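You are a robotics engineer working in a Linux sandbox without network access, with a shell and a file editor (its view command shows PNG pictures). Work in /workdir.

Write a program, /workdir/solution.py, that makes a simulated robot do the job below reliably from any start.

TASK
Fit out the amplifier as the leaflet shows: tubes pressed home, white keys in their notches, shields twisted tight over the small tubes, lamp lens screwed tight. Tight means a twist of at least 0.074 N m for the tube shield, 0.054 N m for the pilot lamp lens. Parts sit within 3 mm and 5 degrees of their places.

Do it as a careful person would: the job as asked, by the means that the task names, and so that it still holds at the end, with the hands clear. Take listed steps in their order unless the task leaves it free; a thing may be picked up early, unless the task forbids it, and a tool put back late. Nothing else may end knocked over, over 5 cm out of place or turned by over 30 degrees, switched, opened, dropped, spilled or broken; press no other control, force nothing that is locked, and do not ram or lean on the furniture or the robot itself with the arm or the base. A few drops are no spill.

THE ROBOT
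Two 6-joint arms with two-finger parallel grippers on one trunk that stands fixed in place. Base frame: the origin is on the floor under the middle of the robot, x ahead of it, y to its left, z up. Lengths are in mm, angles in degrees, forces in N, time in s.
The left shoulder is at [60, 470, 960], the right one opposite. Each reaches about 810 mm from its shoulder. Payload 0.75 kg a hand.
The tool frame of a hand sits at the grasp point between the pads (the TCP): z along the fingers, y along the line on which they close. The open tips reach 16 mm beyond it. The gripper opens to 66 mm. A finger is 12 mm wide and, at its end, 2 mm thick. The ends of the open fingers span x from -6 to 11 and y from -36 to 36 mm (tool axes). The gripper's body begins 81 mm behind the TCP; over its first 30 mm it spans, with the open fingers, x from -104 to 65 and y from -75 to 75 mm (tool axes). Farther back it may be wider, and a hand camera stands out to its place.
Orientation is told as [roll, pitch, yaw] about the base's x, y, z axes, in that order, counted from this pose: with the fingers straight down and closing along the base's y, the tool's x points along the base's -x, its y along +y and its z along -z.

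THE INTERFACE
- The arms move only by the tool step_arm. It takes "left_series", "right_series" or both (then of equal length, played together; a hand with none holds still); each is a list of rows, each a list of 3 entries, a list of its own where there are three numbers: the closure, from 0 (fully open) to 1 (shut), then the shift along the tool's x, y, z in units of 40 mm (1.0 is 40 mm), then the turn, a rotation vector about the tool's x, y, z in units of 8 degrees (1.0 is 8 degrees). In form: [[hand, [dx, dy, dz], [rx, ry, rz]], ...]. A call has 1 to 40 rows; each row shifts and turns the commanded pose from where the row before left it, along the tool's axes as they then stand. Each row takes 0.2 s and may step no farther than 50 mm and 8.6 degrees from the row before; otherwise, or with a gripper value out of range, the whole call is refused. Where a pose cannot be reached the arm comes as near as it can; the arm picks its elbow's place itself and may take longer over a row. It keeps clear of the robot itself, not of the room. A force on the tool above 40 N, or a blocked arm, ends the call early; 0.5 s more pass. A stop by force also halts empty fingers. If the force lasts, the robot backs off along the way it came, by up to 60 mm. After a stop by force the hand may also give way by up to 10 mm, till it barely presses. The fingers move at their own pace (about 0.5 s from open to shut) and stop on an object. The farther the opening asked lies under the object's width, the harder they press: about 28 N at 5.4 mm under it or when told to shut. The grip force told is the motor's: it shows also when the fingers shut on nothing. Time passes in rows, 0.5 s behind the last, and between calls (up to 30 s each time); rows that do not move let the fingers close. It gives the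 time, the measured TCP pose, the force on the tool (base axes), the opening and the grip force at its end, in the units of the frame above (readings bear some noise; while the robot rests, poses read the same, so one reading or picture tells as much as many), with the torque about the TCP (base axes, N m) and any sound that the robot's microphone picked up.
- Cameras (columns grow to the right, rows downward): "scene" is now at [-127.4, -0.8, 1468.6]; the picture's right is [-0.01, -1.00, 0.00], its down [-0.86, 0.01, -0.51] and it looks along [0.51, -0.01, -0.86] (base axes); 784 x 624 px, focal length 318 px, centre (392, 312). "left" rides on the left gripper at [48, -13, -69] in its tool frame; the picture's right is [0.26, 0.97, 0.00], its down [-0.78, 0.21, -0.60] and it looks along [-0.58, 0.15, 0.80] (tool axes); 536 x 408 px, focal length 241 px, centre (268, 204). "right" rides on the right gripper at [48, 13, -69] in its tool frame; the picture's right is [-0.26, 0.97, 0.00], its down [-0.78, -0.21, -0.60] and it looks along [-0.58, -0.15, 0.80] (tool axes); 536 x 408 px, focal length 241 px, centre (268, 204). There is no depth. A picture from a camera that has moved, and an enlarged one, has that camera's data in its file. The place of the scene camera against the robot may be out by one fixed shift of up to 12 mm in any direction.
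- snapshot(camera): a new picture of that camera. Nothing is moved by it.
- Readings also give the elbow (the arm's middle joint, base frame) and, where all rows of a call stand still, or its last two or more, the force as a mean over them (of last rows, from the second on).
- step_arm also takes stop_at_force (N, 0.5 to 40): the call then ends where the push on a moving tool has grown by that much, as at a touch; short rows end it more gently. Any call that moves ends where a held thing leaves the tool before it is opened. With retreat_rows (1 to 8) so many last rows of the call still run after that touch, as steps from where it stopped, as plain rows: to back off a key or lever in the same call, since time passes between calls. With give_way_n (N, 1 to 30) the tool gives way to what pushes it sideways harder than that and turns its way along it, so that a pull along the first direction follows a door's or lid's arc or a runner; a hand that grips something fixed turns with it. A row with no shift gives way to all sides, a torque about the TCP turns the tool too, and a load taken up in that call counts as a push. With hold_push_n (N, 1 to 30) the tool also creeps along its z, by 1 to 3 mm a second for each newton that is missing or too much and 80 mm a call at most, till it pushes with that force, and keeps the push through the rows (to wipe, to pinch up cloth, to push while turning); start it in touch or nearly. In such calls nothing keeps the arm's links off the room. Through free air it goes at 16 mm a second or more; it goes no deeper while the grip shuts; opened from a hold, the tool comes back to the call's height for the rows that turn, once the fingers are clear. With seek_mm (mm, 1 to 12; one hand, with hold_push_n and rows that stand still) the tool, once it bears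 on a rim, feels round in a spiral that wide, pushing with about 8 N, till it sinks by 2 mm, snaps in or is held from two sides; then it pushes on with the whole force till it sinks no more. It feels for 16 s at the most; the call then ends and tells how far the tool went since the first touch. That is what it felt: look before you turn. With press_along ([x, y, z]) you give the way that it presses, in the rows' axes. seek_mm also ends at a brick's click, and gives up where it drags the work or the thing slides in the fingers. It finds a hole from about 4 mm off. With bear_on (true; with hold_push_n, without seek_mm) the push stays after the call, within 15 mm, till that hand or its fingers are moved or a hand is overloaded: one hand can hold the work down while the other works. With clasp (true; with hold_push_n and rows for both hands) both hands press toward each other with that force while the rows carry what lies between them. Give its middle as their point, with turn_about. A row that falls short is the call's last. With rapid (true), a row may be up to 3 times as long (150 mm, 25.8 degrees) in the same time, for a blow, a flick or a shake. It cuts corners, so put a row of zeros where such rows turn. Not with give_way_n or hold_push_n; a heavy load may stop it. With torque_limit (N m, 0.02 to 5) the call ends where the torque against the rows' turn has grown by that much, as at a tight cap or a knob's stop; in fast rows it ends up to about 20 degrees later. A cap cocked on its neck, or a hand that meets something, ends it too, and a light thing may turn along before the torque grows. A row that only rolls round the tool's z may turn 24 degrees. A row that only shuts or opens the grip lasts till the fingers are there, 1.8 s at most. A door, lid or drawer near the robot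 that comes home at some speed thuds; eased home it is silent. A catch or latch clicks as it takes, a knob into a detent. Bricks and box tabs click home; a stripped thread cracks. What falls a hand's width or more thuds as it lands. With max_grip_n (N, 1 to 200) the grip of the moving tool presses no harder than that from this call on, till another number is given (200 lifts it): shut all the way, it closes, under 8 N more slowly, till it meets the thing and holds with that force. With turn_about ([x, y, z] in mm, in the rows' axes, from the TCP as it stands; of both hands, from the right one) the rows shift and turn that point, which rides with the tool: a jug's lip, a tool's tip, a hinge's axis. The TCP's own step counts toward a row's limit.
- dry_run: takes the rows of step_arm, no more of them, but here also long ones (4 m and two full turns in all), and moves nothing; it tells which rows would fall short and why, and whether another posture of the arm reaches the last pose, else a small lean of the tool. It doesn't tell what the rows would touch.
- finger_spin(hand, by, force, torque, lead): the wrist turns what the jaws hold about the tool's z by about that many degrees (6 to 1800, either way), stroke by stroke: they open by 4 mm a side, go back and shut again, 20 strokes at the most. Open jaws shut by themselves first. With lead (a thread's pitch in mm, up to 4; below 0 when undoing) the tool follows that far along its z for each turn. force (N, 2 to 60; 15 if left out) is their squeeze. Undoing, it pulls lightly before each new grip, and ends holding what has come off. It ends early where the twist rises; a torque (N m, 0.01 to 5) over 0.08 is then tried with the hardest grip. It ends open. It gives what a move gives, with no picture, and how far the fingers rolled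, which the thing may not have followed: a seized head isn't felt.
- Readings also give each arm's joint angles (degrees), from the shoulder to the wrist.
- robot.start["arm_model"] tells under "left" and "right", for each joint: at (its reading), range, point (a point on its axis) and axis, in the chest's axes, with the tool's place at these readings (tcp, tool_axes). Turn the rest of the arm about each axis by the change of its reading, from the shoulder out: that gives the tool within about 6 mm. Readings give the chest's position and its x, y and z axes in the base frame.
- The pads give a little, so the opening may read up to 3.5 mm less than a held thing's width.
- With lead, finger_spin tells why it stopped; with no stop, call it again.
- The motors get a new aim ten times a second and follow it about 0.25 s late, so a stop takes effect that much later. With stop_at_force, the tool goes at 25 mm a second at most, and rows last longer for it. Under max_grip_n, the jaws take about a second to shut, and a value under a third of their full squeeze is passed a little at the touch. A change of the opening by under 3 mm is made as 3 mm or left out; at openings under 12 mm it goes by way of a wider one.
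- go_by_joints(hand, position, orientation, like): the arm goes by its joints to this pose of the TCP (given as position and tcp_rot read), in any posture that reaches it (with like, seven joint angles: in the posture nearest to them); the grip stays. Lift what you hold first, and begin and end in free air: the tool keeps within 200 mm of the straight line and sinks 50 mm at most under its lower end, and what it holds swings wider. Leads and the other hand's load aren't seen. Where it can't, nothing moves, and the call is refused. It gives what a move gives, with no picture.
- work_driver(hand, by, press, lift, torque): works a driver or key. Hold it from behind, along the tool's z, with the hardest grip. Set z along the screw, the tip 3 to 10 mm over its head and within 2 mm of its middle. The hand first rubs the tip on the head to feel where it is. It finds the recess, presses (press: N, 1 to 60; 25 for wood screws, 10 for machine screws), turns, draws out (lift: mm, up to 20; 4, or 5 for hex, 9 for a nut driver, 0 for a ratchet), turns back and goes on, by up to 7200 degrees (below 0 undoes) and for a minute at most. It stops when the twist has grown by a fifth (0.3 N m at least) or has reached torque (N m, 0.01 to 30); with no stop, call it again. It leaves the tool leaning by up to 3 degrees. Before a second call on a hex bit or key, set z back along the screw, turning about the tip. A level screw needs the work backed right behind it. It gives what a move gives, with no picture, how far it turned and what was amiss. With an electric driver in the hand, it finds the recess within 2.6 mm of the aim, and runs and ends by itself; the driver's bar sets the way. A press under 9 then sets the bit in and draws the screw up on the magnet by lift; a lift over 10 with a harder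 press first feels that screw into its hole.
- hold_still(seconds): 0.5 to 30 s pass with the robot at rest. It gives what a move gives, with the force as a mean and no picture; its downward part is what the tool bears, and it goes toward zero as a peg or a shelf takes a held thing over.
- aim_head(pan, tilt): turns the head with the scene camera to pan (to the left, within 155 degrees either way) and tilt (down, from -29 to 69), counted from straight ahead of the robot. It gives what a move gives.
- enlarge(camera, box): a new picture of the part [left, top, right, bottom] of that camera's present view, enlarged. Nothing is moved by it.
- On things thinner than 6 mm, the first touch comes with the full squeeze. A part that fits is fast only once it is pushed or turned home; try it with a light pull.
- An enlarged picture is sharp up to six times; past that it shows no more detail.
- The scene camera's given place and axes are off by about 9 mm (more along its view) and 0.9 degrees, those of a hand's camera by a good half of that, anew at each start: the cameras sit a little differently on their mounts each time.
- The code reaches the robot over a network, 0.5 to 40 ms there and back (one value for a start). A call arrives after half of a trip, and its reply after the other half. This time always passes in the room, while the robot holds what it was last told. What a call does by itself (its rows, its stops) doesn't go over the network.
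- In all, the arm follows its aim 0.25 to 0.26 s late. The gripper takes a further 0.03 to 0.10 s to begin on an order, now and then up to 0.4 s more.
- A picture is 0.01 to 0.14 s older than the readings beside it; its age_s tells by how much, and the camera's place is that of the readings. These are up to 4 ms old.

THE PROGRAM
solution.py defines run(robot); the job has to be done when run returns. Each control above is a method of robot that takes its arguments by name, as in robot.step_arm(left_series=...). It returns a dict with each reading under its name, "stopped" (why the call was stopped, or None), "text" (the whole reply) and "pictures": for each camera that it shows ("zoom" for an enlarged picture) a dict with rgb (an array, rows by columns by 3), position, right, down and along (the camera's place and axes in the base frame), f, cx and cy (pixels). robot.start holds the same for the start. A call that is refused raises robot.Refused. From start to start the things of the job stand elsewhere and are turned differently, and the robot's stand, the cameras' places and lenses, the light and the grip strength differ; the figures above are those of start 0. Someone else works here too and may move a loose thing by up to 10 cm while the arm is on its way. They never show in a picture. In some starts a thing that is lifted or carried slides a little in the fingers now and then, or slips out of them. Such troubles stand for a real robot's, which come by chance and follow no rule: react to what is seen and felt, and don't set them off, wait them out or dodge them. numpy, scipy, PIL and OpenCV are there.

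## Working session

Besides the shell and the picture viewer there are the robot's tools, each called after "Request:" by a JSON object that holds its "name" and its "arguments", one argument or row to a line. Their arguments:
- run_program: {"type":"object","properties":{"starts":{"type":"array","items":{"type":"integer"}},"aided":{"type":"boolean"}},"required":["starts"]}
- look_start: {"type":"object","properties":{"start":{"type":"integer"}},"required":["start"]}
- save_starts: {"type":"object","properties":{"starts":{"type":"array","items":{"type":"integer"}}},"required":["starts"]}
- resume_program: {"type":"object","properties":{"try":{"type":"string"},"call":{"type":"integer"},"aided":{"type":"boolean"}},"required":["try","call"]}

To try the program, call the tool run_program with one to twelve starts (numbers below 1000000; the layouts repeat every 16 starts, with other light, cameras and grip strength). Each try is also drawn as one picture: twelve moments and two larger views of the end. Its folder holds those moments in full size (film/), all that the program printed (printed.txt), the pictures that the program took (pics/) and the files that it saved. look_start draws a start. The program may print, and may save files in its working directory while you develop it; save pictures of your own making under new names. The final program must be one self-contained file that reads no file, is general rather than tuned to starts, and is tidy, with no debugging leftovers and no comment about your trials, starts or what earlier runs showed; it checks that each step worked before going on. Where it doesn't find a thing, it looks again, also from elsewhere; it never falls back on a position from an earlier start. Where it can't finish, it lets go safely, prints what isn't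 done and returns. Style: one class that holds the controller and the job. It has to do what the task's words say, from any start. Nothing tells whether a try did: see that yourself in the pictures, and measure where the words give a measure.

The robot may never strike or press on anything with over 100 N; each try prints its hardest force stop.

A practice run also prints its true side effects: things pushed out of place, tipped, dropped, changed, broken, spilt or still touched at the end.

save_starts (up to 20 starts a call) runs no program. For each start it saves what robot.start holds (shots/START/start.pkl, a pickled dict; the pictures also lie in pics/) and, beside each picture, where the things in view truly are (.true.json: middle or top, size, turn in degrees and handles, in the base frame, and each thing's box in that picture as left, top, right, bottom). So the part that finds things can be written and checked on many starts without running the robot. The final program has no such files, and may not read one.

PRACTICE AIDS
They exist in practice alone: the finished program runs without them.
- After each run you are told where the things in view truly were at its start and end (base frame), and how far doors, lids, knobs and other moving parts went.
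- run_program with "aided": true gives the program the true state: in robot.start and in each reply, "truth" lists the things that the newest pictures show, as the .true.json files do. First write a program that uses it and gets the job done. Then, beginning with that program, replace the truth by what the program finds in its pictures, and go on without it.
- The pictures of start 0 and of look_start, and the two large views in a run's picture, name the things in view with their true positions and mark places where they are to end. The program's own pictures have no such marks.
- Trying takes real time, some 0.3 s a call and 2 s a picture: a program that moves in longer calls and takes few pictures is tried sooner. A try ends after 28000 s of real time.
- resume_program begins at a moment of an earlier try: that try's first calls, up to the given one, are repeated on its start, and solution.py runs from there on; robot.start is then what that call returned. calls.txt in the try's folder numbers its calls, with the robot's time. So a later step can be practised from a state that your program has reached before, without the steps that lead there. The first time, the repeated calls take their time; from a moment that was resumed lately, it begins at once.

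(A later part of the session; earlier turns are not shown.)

View /workdir/tmp/all0.png

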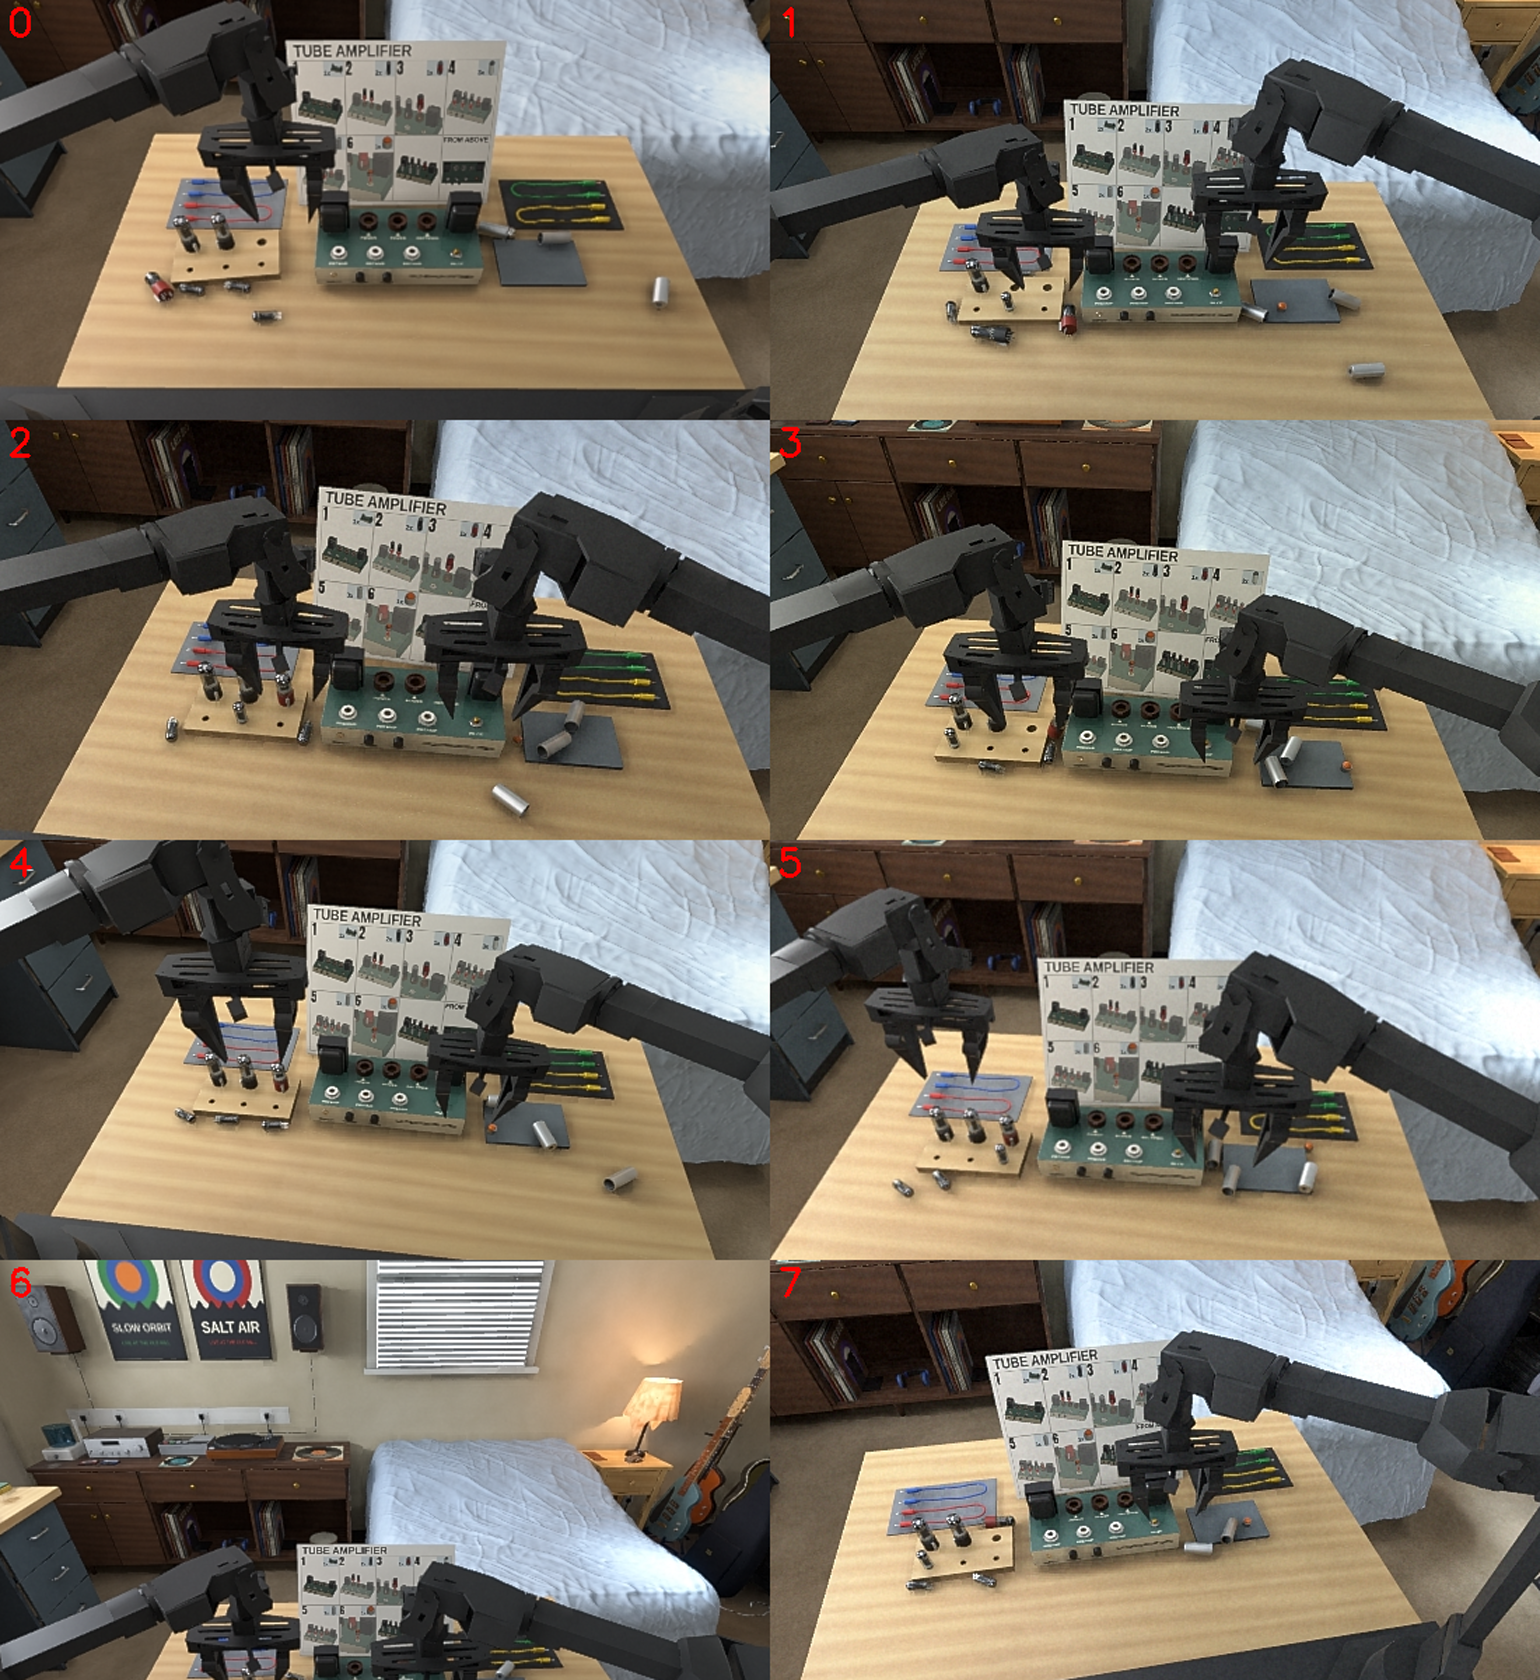

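View /workdir/tmp/all1.png

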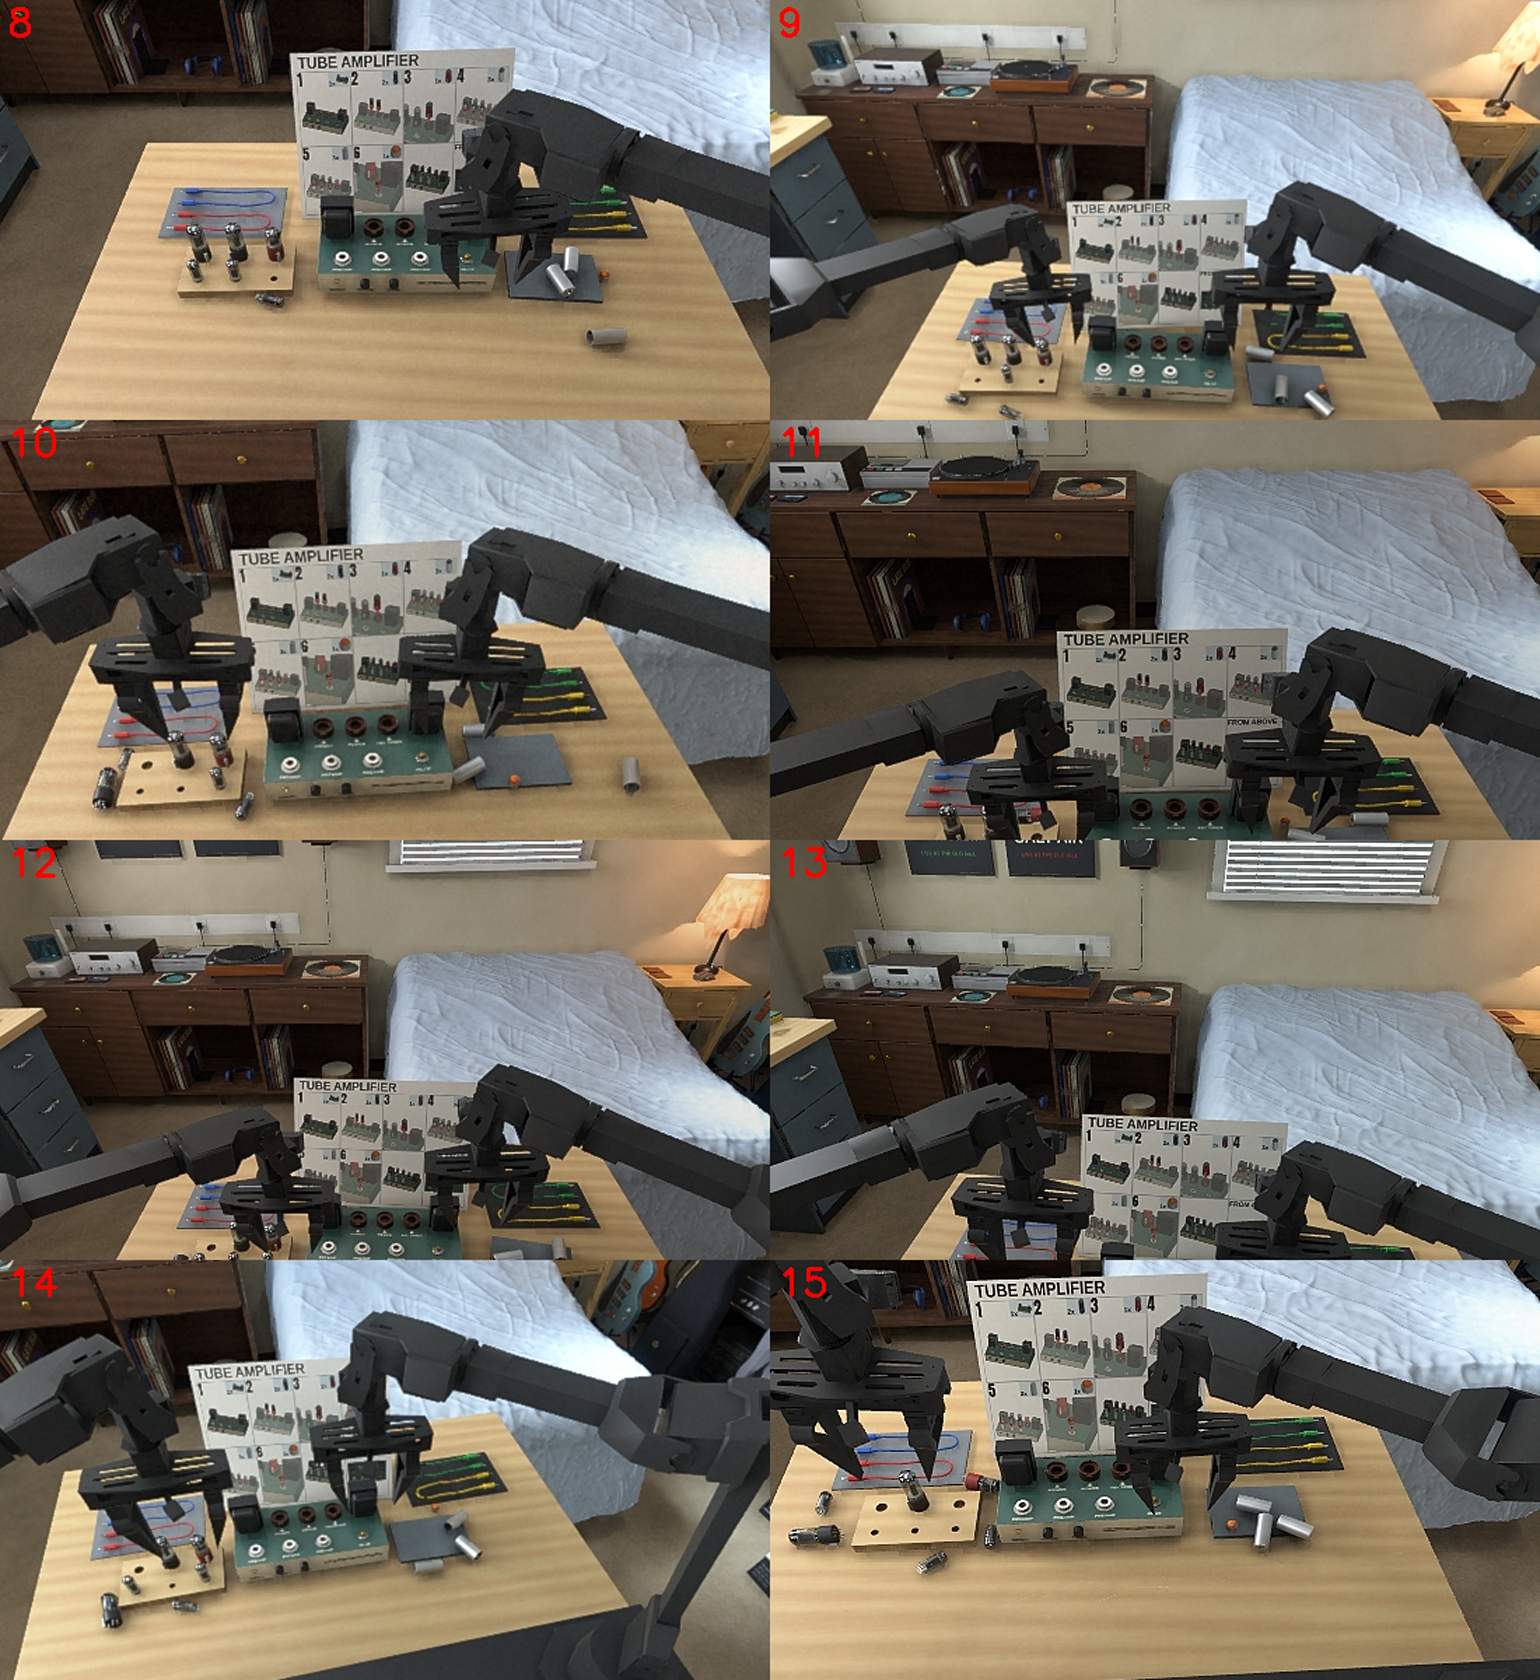

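```bash
cd /workdir; cat > solution.py <<'EOF'
import numpy as np, os, sys
def run(robot):
    print(os.getcwd(), sys.version, os.listdir('.'))
    print([m for m in dir(robot) if not m.startswith('_')])
    r = robot.go_by_joints(hand='left', position=[300,600,1050], orientation=[0,0,0])
    print(r['text'])
    print({k:(type(v)) for k,v in r.items()})
    print(r.get('truth'))
    for box in ([330,85,420,160],[410,85,500,160],[330,145,420,215],[410,145,500,215],[350,190,480,280],[225,205,345,295],[465,200,555,270]):
        r = robot.enlarge(camera='scene', box=box)
        print(r['text'], {k:(v if k!='rgb' else v.shape) for k,v in r['pictures']['zoom'].items()})
EOF
```

```text
(no output)
```

Request:
{"name": "run_program", "arguments": {
  "starts": [0],
  "aided": true
}}

```text
start 0: the program ran to its end; ended at 3 s after 8 calls; force stops 0; side effects: none; picture: runs/002_start0/film.png
truly, at the start (base frame, mm): amplifier chassis middle [520.0, -65.0, 801.0], turned -90.0 degrees; power tube middle [529.0, 350.0, 793.0], turned -44.0 degrees; power tube middle [537.0, 284.0, 793.0], turned -139.0 degrees; rectifier tube middle [430.0, 400.0, 755.0], turned 128.0 degrees; small glass tube middle [427.0, 336.0, 750.0], turned 78.0 degrees; small glass tube middle [366.0, 184.0, 751.0], turned -176.0 degrees; small glass tube middle [435.0, 248.0, 750.0], turned 168.0 degrees; tube shield middle [584.0, -271.0, 757.0], turned -18.0 degrees; tube shield middle [420.0, -572.0, 754.0], turned 67.0 degrees; tube shield middle [557.0, -393.0, 763.0], turned -175.0 degrees; pilot lamp lens middle [586.0, -309.0, 749.0], turned 128.0 degrees; tube holder middle [510.0, 279.0, 749.0], turned -84.0 degrees; yellow plug middle [621.0,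 -516.0, 751.0], turned 0.0 degrees; yellow plug middle [661.0, -516.0, 751.0], turned 0.0 degrees
truly, at the end (base frame, mm): amplifier chassis middle [520.0, -65.0, 801.0], turned -90.0 degrees; power tube middle [529.0, 350.0, 793.0], turned -44.0 degrees; power tube middle [537.0, 284.0, 793.0], turned -139.0 degrees; rectifier tube middle [430.0, 400.0, 755.0], turned 128.0 degrees; small glass tube middle [427.0, 336.0, 750.0], turned 78.0 degrees; small glass tube middle [366.0, 184.0, 751.0], turned -176.0 degrees; small glass tube middle [435.0, 248.0, 750.0], turned 168.0 degrees; tube shield middle [584.0, -271.0, 757.0], turned -18.0 degrees; tube shield middle [420.0, -572.0, 754.0], turned 67.0 degrees; tube shield middle [557.0, -393.0, 763.0], turned -175.0 degrees; pilot lamp lens middle [586.0, -309.0, 749.0], turned 128.0 degrees; yellow plug middle [621.0, -516.0, 751.0], turned 0.0 degrees; yellow plug middle [661.0, -516.0, 751.0], turned 0.0 degrees
 plug', 'centre': [621.0, -516.0, 751.0], 'size': [12.0, 12.0, 50.0], 'yaw': 0.0, 'tilt': 90, 'foot_top_z': [743.0, 759.0]}, {'name': 'yellow plug', 'centre': [661.0, -516.0, 751.0], 'size': [12.0, 12.0, 50.0], 'yaw': 0.0, 'tilt': 90, 'foot_top_z': [743.0, 759.0]}]
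8.32 times; it has an f, cx and cy of its own {'position': array([-1.2740e+02, -9.0000e-01,  1.4686e+03]), 'right': array([-0.0114, -0.9999,  0.    ]), 'down': array([-0.863 ,  0.0098, -0.5051]), 'along': array([ 0.5051, -0.0058, -0.863 ]), 'f': 2644.3, 'cx': 533.4, 'cy': 1888.6, 'age_s': 0.028, 'rgb': (624, 784, 3)}
8.32 times; it has an f, cx and cy of its own {'position': array([-1.2740e+02, -9.0000e-01,  1.4686e+03]), 'right': array([-0.0114, -0.9999,  0.    ]), 'down': array([-0.863 ,  0.0098, -0.5051]), 'along': array([ 0.5051, -0.0058, -0.863 ]), 'f': 2644.3, 'cx': -132.2, 'cy': 1888.6, 'age_s': 0.035, 'rgb': (624, 784, 3)}
8.71 times; it has an f, cx and cy of its own {'position': array([-1.2740e+02, -9.0000e-01,  1.4686e+03]), 'right': array([-0.0114, -0.9999,  0.    ]), 'down': array([-0.863 ,  0.0099, -0.5051]), 'along': array([ 0.5051, -0.0058, -0.863 ]), 'f': 2768.6, 'cx': 540.1, 'cy': 1461.9, 'age_s': 0.032, 'rgb': (624, 784, 3)}
8.71 times; it has an f, cx and cy of its own {'position': array([-1.2740e+02, -9.0000e-01,  1.4686e+03]), 'right': array([-0.0114, -0.9999,  0.    ]), 'down': array([-0.863 ,  0.0099, -0.5051]), 'along': array([ 0.5051, -0.0058, -0.863 ]), 'f': 2768.6, 'cx': -156.8, 'cy': 1461.9, 'age_s': 0.038, 'rgb': (624, 784, 3)}
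6.03 times; it has an f, cx and cy of its own {'position': array([-1.2740e+02, -9.0000e-01,  1.4686e+03]), 'right': array([-0.0114, -0.9999,  0.    ]), 'down': array([-0.863 ,  0.0099, -0.5051]), 'along': array([ 0.5051, -0.0058, -0.863 ]), 'f': 1916.7, 'cx': 253.3, 'cy': 776.4, 'age_s': 0.035, 'rgb': (624, 784, 3)}
6.53 times; it has an f, cx and cy of its own {'position': array([-1.2740e+02, -9.0000e-01,  1.4686e+03]), 'right': array([-0.0114, -0.9999,  0.    ]), 'down': array([-0.863 ,  0.0099, -0.5051]), 'along': array([ 0.5051, -0.0058, -0.863 ]), 'f': 2076.5, 'cx': 1091.1, 'cy': 717.1, 'age_s': 0.042, 'rgb': (624, 784, 3)}
8.71 times; it has an f, cx and cy of its own {'position': array([-1.2740e+02, -9.0000e-01,  1.4686e+03]), 'right': array([-0.0114, -0.9999,  0.    ]), 'down': array([-0.863 ,  0.0099, -0.5051]), 'along': array([ 0.5051, -0.0058, -0.863 ]), 'f': 2768.6, 'cx': -635.9, 'cy': 982.8, 'age_s': 0.048, 'rgb': (624, 784, 3)}
```

```bash
cd /workdir; ls -R runs/002_start0 | head -60; head -c 3000 runs/002_start0/printed.txt; cat runs/002_start0/calls.txt
```

```text
runs/002_start0:
calls.txt
film
film.png
pics
printed.txt
solution.py

runs/002_start0/film:
00_0s.png
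01_0s.png
02_0s.png
03_0s.png
04_0s.png
05_0s.png
06_3s.png
07_3s.png
08_3s.png
09_3s.png
10_3s.png
11_3s.png

runs/002_start0/pics:
000_left.json
000_left.png
000_right.json
000_right.png
000_scene.json
000_scene.png
002_zoom.json
002_zoom.png
003_zoom.json
003_zoom.png
004_zoom.json
004_zoom.png
005_zoom.json
005_zoom.png
006_zoom.json
006_zoom.png
007_zoom.json
007_zoom.png
008_zoom.json
008_zoom.png
/workdir/runs/002_start0 3.13.15 (main, Aug  5 2026, 12:25:43) [GCC 15.3.0] ['.link', 'solution.py', 'printed.txt', 'pics']
['Refused', 'start']
t: 2.3
left_position: [302.3, 599.6, 1043.5]
left_tcp_rot: [-0.9, 1.2, 0.0]
left_wrist_force: [4.4, 2.0, 1.7]
left_wrist_torque: [-0.08, 0.1, -0.02]
left_width: 66.0
left_gripper_force: 0.1
left_joint angles: [-28.3, -14.8, 0.0, 109.0, 0.2, 87.3, -28.4]
left_elbow: [42.7, 461.1, 1265.0]
right_position: [324.4, -717.4, 977.3]
right_tcp_rot: [1.5, 1.4, 0.0]
right_wrist_force: [1.5, 0.5, 0.2]
right_wrist_torque: [-0.02, 0.06, -0.01]
right_width: 66.0
right_gripper_force: 0.1
right_joint angles: [-43.2, 3.9, 0.0, 101.3, 0.1, 76.9, -43.2]
right_elbow: [118.1, -524.0, 1254.9]
chest position: [0.1, 0.1, 960.0]
chest axes: [[1.0, 0.0001, 0.0], [-0.0001, 1.0, 0.0], [0.0, 0.0, 1.0]]
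head pan, tilt: [-0.7, 59.7]
{'stopped': <class 'NoneType'>, 'text': <class 'str'>, 't': <class 'float'>, 'left_position': <class 'list'>, 'left_tcp_rot': <class 'list'>, 'left_wrist_force': <class 'list'>, 'left_wrist_torque': <class 'list'>, 'left_width': <class 'float'>, 'left_gripper_force': <class 'float'>, 'left_joint angles': <class 'list'>, 'left_elbow': <class 'list'>, 'right_position': <class 'list'>, 'right_tcp_rot': <class 'list'>, 'right_wrist_force': <class 'list'>, 'right_wrist_torque': <class 'list'>, 'right_width': <class 'float'>, 'right_gripper_force': <class 'float'>, 'right_joint angles': <class 'list'>, 'right_elbow': <class 'list'>, 'chest position': <class 'list'>, 'chest axes': <class 'list'>, 'head pan, tilt': <class 'list'>, 'truth': <class 'list'>, 'pictures': <class 'dict'>}
[{'name': 'amplifier chassis', 'centre': [520.0, -65.0, 801.0], 'size': [320.0, 172.0, 123.0], 'yaw': -90.0, 'tilt': 0, 'foot_top_z': [740.0, 863.0]}, {'name': 'power tube', 'centre': [529.0, 350.0, 793.0], 'size': [32.0, 36.0, 88.0], 'yaw': -44.0, 'tilt': 0, 'foot_top_z': [748.0, 837.0]}, {'name': 'power tube', 'centre': [537.0, 284.0, 793.0], 'size': [32.0, 36.0, 88.0], 'yaw': -139.0, 'tilt': 0, 'foot_top_z': [748.0, 837.0]}, {'name': 'rectifier tube', 'centre': [430.0, 400.0, 755.0], 'size': [32.0, 36.0, 76.0], 'yaw': 128.0, 'tilt': 92, 'foot_top_z': [731.0, 778.0]}, {'name': 'small glass tube', 'centre': [427.0, 336.0, 750.0], 'size': [21.0, 21.0, 54.0], 'yaw': 78.0, 'tilt': 90, 'foot_top_z': [740.0, 761.0]}, {'name': 'small glass tube', 'centre': [366.0, 184.0, 751.0], 'size': [21.0, 21.0, 54.0], 'yaw': -176.0, 'tilt': 90, 'foot_top_z': [736.0, 765.0]}, {'name': 'small glass tube', 'centre': [435.0, 248.0, 750.0], 'size': [21.0, 21.0, 54.0], 'yaw': 168.0, 'tilt': 90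, 'foot_top_z': [737.0, 763.0]}, {'name': 'tube shield', 'centre': [584.0, -271.0, 757.0], 'size': [27.0, 27.0, 60.0], 'yaw': -18.0, 'tilt': 97, 'foot_top_z': [734.0, 780.0]}, {'name': 'tube shield', 'centre': [420.0, -572.0, 754.0], 'size': [27.0, 27.0, 60.0], 'yaw': 67.0, 'tilt': 90, 'foot_top_z': [735.0, 772.0]}, {'name': 'tube shield', 'centre': [557.0, -393.0, 763.01 2.3 s go_by_joints
2 2.3 s enlarge
3 2.4 s enlarge
4 2.4 s enlarge
5 2.5 s enlarge
6 2.5 s enlarge
7 2.5 s enlarge
8 2.6 s enlarge
```

```bash
cd /workdir; cat > mont.py <<'EOF'
import sys, cv2, numpy as np
# usage: mont.py out cols width files...
out, cols, w = sys.argv[1], int(sys.argv[2]), int(sys.argv[3])
ims=[]
for f in sys.argv[4:]:
    im=cv2.imread(f)
    im=cv2.resize(im,(w,int(im.shape[0]*w/im.shape[1])),interpolation=cv2.INTER_AREA if w<im.shape[1] else cv2.INTER_CUBIC)
    cv2.putText(im,f.split('/')[-1][:-4],(3,14),0,0.45,(0,255,255),1)
    ims.append(im)
h=max(i.shape[0] for i in ims)
ims=[np.pad(i,((0,h-i.shape[0]),(0,0),(0,0))) for i in ims]
while len(ims)%cols: ims.append(np.zeros_like(ims[0]))
cv2.imwrite(out,np.vstack([np.hstack(ims[i:i+cols]) for i in range(0,len(ims),cols)]))
EOF
P=runs/002_start0/pics; python3 mont.py tmp/m.png 2 700 $P/002_zoom.png $P/003_zoom.png $P/004_zoom.png $P/005_zoom.png;  python3 mont.py tmp/m2.png 2 784 $P/006_zoom.png $P/007_zoom.png $P/008_zoom.png
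```

```text
(no output)
```

View /workdir/tmp/m.png

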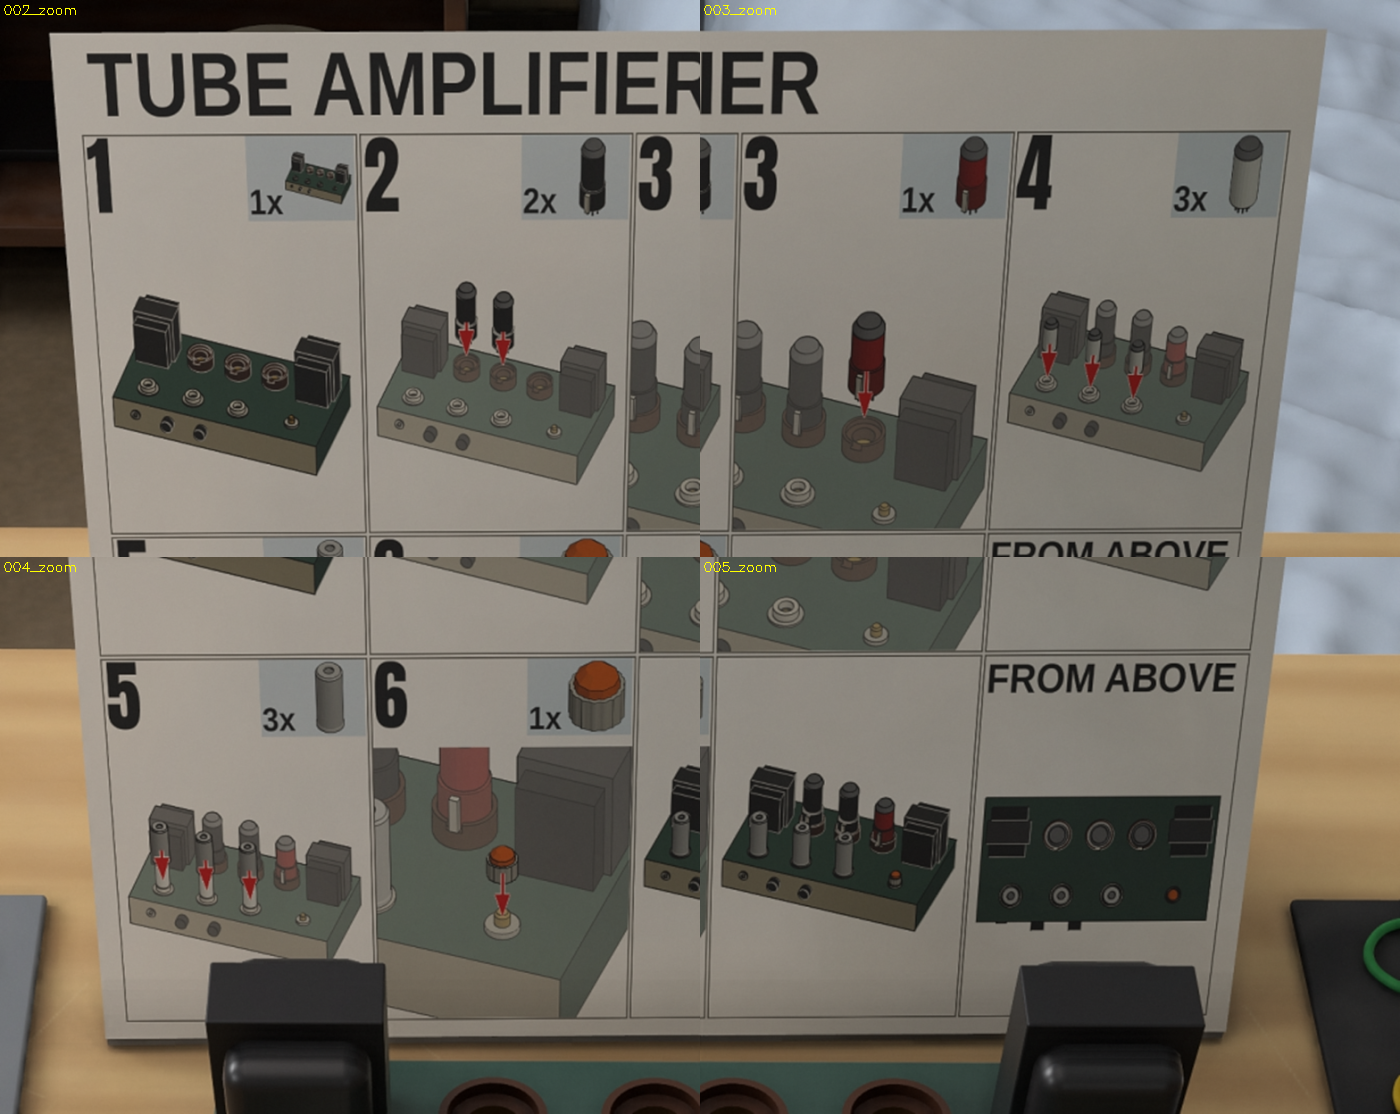

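View /workdir/tmp/m2.png

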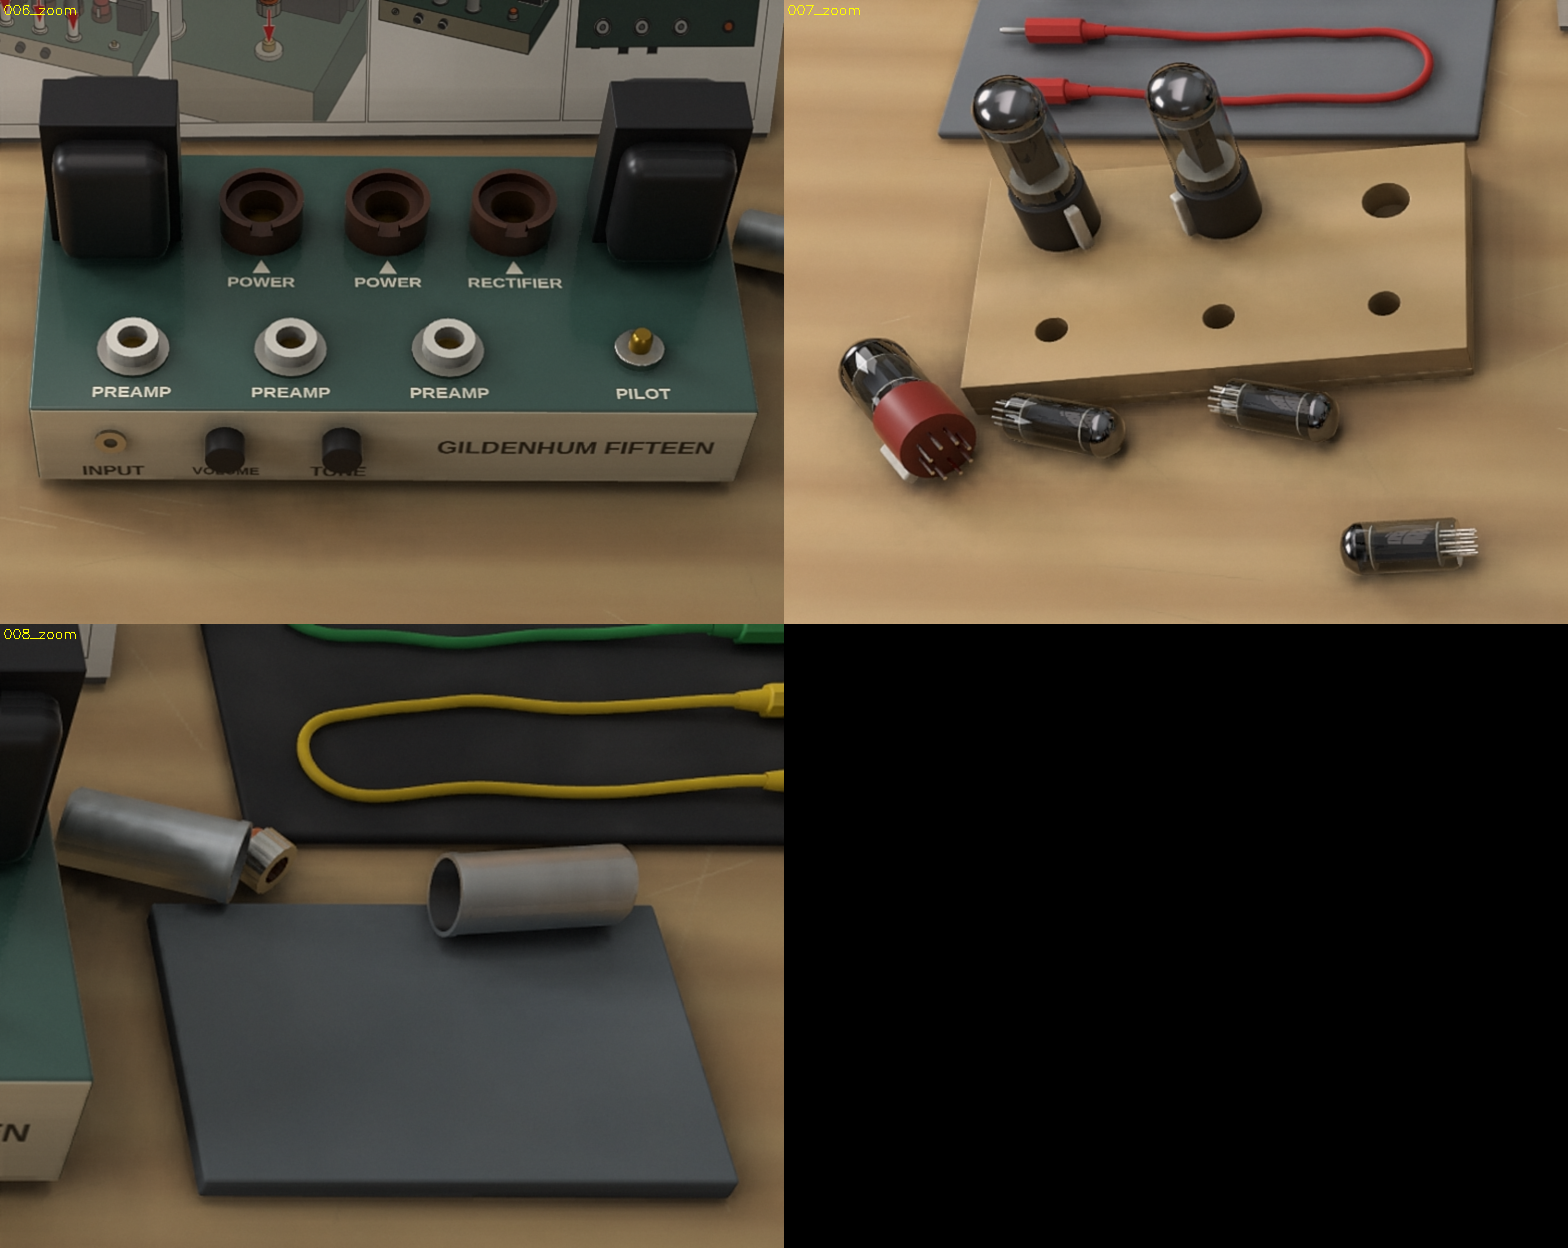

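```bash
cd /workdir; cat > kin.py <<'EOF'
import numpy as np
from scipy.spatial.transform import Rotation as Rot
DOWN = np.diag([-1., 1., -1.])
def rv(v): return Rot.from_rotvec(v).as_matrix()
def rpy2R(rpy): return Rot.from_euler('xyz', rpy, degrees=True).as_matrix() @ DOWN
def R2rpy(R): return Rot.from_matrix(R @ DOWN).as_euler('xyz', degrees=True)
def pose(R, p):
    T = np.eye(4); T[:3,:3] = R; T[:3,3] = p; return T
def inv(T):
    return pose(T[:3,:3].T, -T[:3,:3].T @ T[:3,3])
def Rz(a): c,s=np.cos(a),np.sin(a); return np.array([[c,-s,0],[s,c,0],[0,0,1.]])
def Ry(a): c,s=np.cos(a),np.sin(a); return np.array([[c,0,s],[0,1.,0],[-s,0,c]])
UP=np.hypot(300,60); OFF=np.arctan2(60,300); FORE=300.; HAND=199.7
SIGN={'left':np.array([-1,1,1,-1,1,-1.]),'right':np.ones(6)}
SH={'left':np.array([60,470,960.]),'right':np.array([60,-470,960.])}
def fk(side,q):
    q=np.radians(q)*SIGN[side]
    R1=Rz(q[0]); e=SH[side]+R1@Ry(q[1]+OFF)@[0,0,UP]
    R3=R1@Ry(q[1]+q[2]); w=e+R3@[0,0,FORE]
    R=R3@Rz(q[3])@Ry(q[4])@Rz(q[5])
    return pose(R,w+R[:,2]*HAND)
def ik(side,T,near=None):
    w=T[:3,3]-T[:3,2]*HAND-SH[side]
    d=np.linalg.norm(w)
    c=(d*d-UP*UP-FORE*FORE)/(2*UP*FORE)
    if abs(c)>1: return None
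    b=np.arccos(c); q0=np.arctan2(w[1],w[0])
    a=np.arctan2(np.hypot(w[0],w[1]),w[2])-np.arctan2(FORE*np.sin(b),UP+FORE*c)
    M=(Rz(q0)@Ry(a+b)).T@T[:3,:3]
    q4=np.arccos(np.clip(M[2,2],-1,1)); q3=np.arctan2(M[1,2],M[0,2]); q5=np.arctan2(M[2,1],-M[2,0])
    wr=lambda x:(x+np.pi)%(2*np.pi)-np.pi
    S=[np.degrees([q0,a-OFF,b+OFF,q3,q4,q5])*SIGN[side],np.degrees([q0,a-OFF,b+OFF,wr(q3+np.pi),-q4,wr(q5+np.pi)])*SIGN[side]]
    if near is None: return S[0]
    return min(S,key=lambda s:np.abs(s-near).sum())
def joints(r,side): return np.array(r[side+'_joint angles'])[[0,1,3,4,5,6]]
def meas(r,side): return pose(rpy2R(r[side+'_tcp_rot']),r[side+'_position'])
def tilted(p,az,tilt,roll=0):
    return pose(Rz(np.radians(az))@Ry(np.radians(180-tilt))@Rz(np.radians(roll)),p)
def rows(A,B,grip,step=30,turn=6,n=None):
    D=inv(A)@B; v=Rot.from_matrix(D[:3,:3]).as_rotvec()
    n=n or max(1,int(np.ceil(max(np.linalg.norm(D[:3,3])/step,np.degrees(np.linalg.norm(v))/turn))))
    out=[]
    for i in range(n):
        Ri=rv(v*i/n)
        out.append([grip,(Ri.T@D[:3,3]/n/40).tolist(),(np.degrees(v)/n/8).tolist()])
    return out
EOF
python3 -c "
from kin import *
import pickle
for i in range(4):
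  s=pickle.load(open(f'shots/{i}/start.pkl','rb'))
  for h in ('left','right'):
    T=fk(h,joints(s,h)); print(T[:3,3].round(1),s[h+'_position'],R2rpy(T[:3,:3]).round(1),s[h+'_tcp_rot'],(ik(h,meas(s,h))-joints(s,h)).round(2))
"
cat > solution.py <<'EOF'
import numpy as np, os, sys, time, pickle
sys.path.insert(0,'/workdir')
from kin import *
np.set_printoptions(precision=2,suppress=True,linewidth=200)
def run(robot):
    log=[]
    h='left'
    C=tilted([450,100,900],-45,55)
    t0=time.time()
    robot.go_by_joints(hand='right', position=[300,-600,1050], orientation=[0,0,0])
    r = robot.go_by_joints(hand=h, position=C[:3,3].tolist(), orientation=R2rpy(C[:3,:3]).tolist())
    def rep(tag,r):
        nonlocal t0
        M=meas(r,h); q=joints(r,h)
        print(tag,r['t'],'real %.1f'%(time.time()-t0),list(r['pictures']),'dp',M[:3,3]-C[:3,3],'dq',ik(h,M,q)-ik(h,C,q),'F',r[h+'_wrist_force'],r[h+'_wrist_torque'],r['stopped'])
        log.append((tag,C.copy(),{k:v for k,v in r.items() if k!='pictures'})); t0=time.time()
    rep('go',r)
    rep('hold',robot.hold_still(seconds=2))
    r=robot.step_arm(left_series=[[0,[0,0,0],[0,0,0]]]); rep('zero',r); print(r['text'])
    rep('zero',robot.step_arm(left_series=[[0,[0,0,0],[0,0,0]]]))
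    for d in [(0,0,20),(0,0,2),(0,0,2),(0,0,-2),(0,0,-2),(0,0,-2),(0,0,-2),(0,0,-2),(0,0,-2),(0,0,-20),(20,20,0),(1,1,0),(1,1,0),(-2,-2,0),(-2,-2,0),(-2,-2,0),(-2,-2,0),(-20,-20,0),(20,-20,0),(-2,2,0),(-2,2,0),(-2,2,0),(-20,20,0)]:
        B=C.copy(); B[:3,3]+=d
        r=robot.step_arm(left_series=rows(C,B,0)); C=B; rep(str(d),r)
    rep('hold',robot.hold_still(seconds=5))
    print(robot.dry_run(left_series=[[0,[0,0,10],[0,0,0]]])['text'])
    pickle.dump(log,open('log.pkl','wb'))
EOF
```

```text
[ 337.4  107.1 1033.5] [337.8, 107.6, 1033.3] [ 0.6  0.4 -0.1] [0.6, 0.4, -0.1] [-0.05 -0.02  0.06 -0.05 -0.02 -0.06]
[ 324.4 -717.9  977. ] [324.0, -717.7, 977.3] [1.4 1.6 0. ] [1.4, 1.5, 0.0] [-0.07 -0.13  0.1   0.09 -0.02 -0.05]
[334.5 116.1 987.6] [334.6, 116.4, 988.2] [ 0.6  0.5 -0.1] [0.5, 0.4, -0.1] [-0.04 -0.16  0.13  0.01 -0.13 -0.04]
[ 319.6 -152.2 1059.7] [319.5, -152.7, 1060.0] [-0.5  0.5  0.1] [-0.5, 0.5, 0.1] [-0.01 -0.09  0.07 -0.03  0.02 -0.01]
[ 321.1  149.9 1019.3] [320.7, 150.2, 1018.6] [ 0.5  0.4 -0.1] [0.5, 0.4, -0.1] [ 0.02 -0.06  0.21 -0.01 -0.11  0.02]
[ 277.9  -84.1 1052.7] [277.5, -84.4, 1053.0] [-0.6  0.5  0.1] [-0.6, 0.4, 0.0] [ 0.05 -0.17  0.2  -0.05 -0.11  0.15]
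[ 312.9  167.1 1057.8] [312.3, 167.2, 1057.8] [ 0.6  0.4 -0.1] [0.6, 0.4, 0.0] [ 0.04 -0.08  0.1   0.02 -0.    0.13]
[343.  -87.  986.7] [342.6, -87.3, 987.1] [-0.5  0.5  0.2] [-0.5, 0.5, 0.1] [ 0.01 -0.12  0.1   0.    0.01  0.1 ]
```

Request:
{"name": "run_program", "arguments": {
  "starts": [0]
}}

```text
start 0: the program ran to its end; ended at 30 s after 30 calls; force stops 0; side effects: none; picture: runs/003_start0/film.png
truly, at the start (base frame, mm): amplifier chassis middle [520.0, -65.0, 801.0], turned -90.0 degrees; power tube middle [529.0, 350.0, 793.0], turned -44.0 degrees; power tube middle [537.0, 284.0, 793.0], turned -139.0 degrees; rectifier tube middle [430.0, 400.0, 755.0], turned 128.0 degrees; small glass tube middle [427.0, 336.0, 750.0], turned 78.0 degrees; small glass tube middle [366.0, 184.0, 751.0], turned -176.0 degrees; small glass tube middle [435.0, 248.0, 750.0], turned 168.0 degrees; tube shield middle [584.0, -271.0, 757.0], turned -18.0 degrees; tube shield middle [420.0, -572.0, 754.0], turned 67.0 degrees; tube shield middle [557.0, -393.0, 763.0], turned -175.0 degrees; pilot lamp lens middle [586.0, -309.0, 749.0], turned 128.0 degrees; tube holder middle [510.0, 279.0, 749.0], turned -84.0 degrees; yellow plug middle [621.0, -516.0, 751.0], turned 0.0 degrees; yellow plug middle [661.0, -516.0, 751.0], turned 0.0 degrees
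truly, at the end (base frame, mm): amplifier chassis middle [520.0, -65.0, 801.0], turned -90.0 degrees; power tube middle [537.0, 284.0, 793.0], turned -139.0 degrees; rectifier tube middle [430.0, 400.0, 755.0], turned 128.0 degrees; small glass tube middle [427.0, 336.0, 750.0], turned 78.0 degrees; small glass tube middle [366.0, 184.0, 751.0], turned -176.0 degrees; small glass tube middle [435.0, 248.0, 750.0], turned 168.0 degrees; tube shield middle [584.0, -271.0, 757.0], turned -18.0 degrees; tube shield middle [420.0, -572.0, 754.0], turned 67.0 degrees; tube shield middle [557.0, -393.0, 763.0], turned -175.0 degrees; pilot lamp lens middle [586.0, -309.0, 749.0], turned 128.0 degrees; tube holder middle [510.0, 279.0, 749.0], turned -84.0 degrees; red patch lead middle [642.0, 280.0, 748.0]; grey cable mat middle [680.0, 305.0, 742.0], turned -90.0 degrees; blue patch lead middle [719.0, 280.0, 748.0]; amplifier leaflet middle [771.0, -61.0, 873.0], turned -89.0 degrees; red plug middle [661.0, 386.0, 751.0], turned 0.0 degrees
.27 -1.79] F [0.7, 0.0, 0.6] [0.13, 0.11, -0.01] None
(0, 0, -2) 13.7 real 0.5 [] dp [ -2.7   1.8 -12.3] dq [ 0.14  1.01  0.37  1.66  0.16 -1.55] F [2.1, -1.5, 0.4] [0.15, 0.08, -0.03] None
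(0, 0, -2) 14.4 real 0.5 [] dp [-2.1  1.4 -9.3] dq [ 0.13  0.74  0.2   1.18  0.4  -1.13] F [-0.1, 0.2, 1.1] [0.15, 0.07, 0.03] None
(0, 0, -20) 15.2 real 0.5 [] dp [-1.2  0.7 -1.2] dq [ 0.13 -0.08  0.08  0.96  0.53 -0.99] F [0.0, -0.1, 2.6] [0.09, 0.08, 0.02] None
(20, 20, 0) 16.0 real 0.6 [] dp [-3.3  2.2 -5.4] dq [ 0.17  0.09  0.61  1.23  0.33 -1.06] F [-1.8, -0.7, 1.7] [0.11, 0.09, 0.09] None
(1, 1, 0) 16.7 real 0.5 [] dp [-3.6  1.9 -5.4] dq [ 0.21  0.09  0.62  1.17  0.32 -1.15] F [-2.7, 1.4, 1.2] [0.1, 0.09, 0.08] None
(1, 1, 0) 17.4 real 0.8 [] dp [-3.8  1.9 -6.2] dq [ 0.23  0.16  0.63  1.21  0.35 -1.19] F [-3.7, 2.9, 1.5] [0.12, 0.1, 0.1] None
(-2, -2, 0) 18.2 real 0.6 [] dp [-1.6  3.5 -5.9] dq [-0.11  0.22  0.51  0.61  0.24 -0.56] F [-1.1, 2.4, 1.3] [0.1, -0.01, 0.0] None
(-2, -2, 0) 18.9 real 0.6 [] dp [-1.1  3.4 -5.3] dq [-0.09  0.21  0.45  1.23  0.25 -1.14] F [-0.2, 0.0, 1.9] [0.09, 0.02, -0.01] None
(-2, -2, 0) 19.6 real 0.5 [] dp [-0.8  2.9 -5.2] dq [-0.1   0.28  0.37  0.97  0.13 -0.94] F [0.9, 0.6, 1.1] [0.04, -0.02, -0.01] None
(-2, -2, 0) 20.4 real 0.6 [] dp [-0.7  2.3 -5. ] dq [-0.1   0.33  0.3   0.64  0.01 -0.62] F [-0.4, 1.4, 0.9] [-0.11, -0.07, -0.05] None
(-20, -20, 0) 21.1 real 0.6 [] dp [ 1.3  2.3 -4.7] dq [-0.34  0.52  0.13 -0.87 -0.36  0.36] F [0.6, -1.0, 0.2] [-0.11, -0.14, -0.02] None
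(20, -20, 0) 21.8 real 2.0 [] dp [-2.5  5.  -7.9] dq [-0.13  0.21  1.08  1.57 -0.48 -1.53] F [-3.8, 3.7, 0.9] [-0.12, -0.12, 0.01] None
(-2, 2, 0) 22.5 real 0.7 [] dp [ 0.2  2.4 -8. ] dq [-0.13  0.75  0.14  1.28 -0.07 -1.24] F [1.6, -0.8, 1.5] [0.03, 0.08, -0.01] None
(-2, 2, 0) 23.2 real 0.5 [] dp [ -0.2   2.3 -11.4] dq [-0.08  1.13  0.04  1.51  0.04 -1.44] F [2.7, -1.5, 0.9] [0.14, 0.11, 0.0] None
(-2, 2, 0) 24.0 real 0.5 [] dp [ -0.3   2.5 -14.8] dq [-0.1   1.51 -0.11  1.1   0.31 -0.99] F [4.2, -2.4, -0.5] [0.16, 0.08, -0.02] None
(-20, 20, 0) 24.7 real 0.5 [] dp [ -0.3   1.7 -22.4] dq [-0.06  2.66 -0.56  0.57  0.5  -0.5 ] F [4.7, -2.7, -1.9] [0.12, 0.13, -0.03] None
hold 30.2 real 3.2 [] dp [ -1.8   2.9 -22.1] dq [-0.03  2.37 -0.11  0.73  0.34 -0.64] F [2.6, -2.3, -2.5] [0.07, 0.06, 0.0] None
left hand would fall short: row 1 (row 1: joint 2 at its end (1 is at the shoulder); short by 157.0 mm and 0.0 degrees; no clear posture reaches the last pose from here)
```

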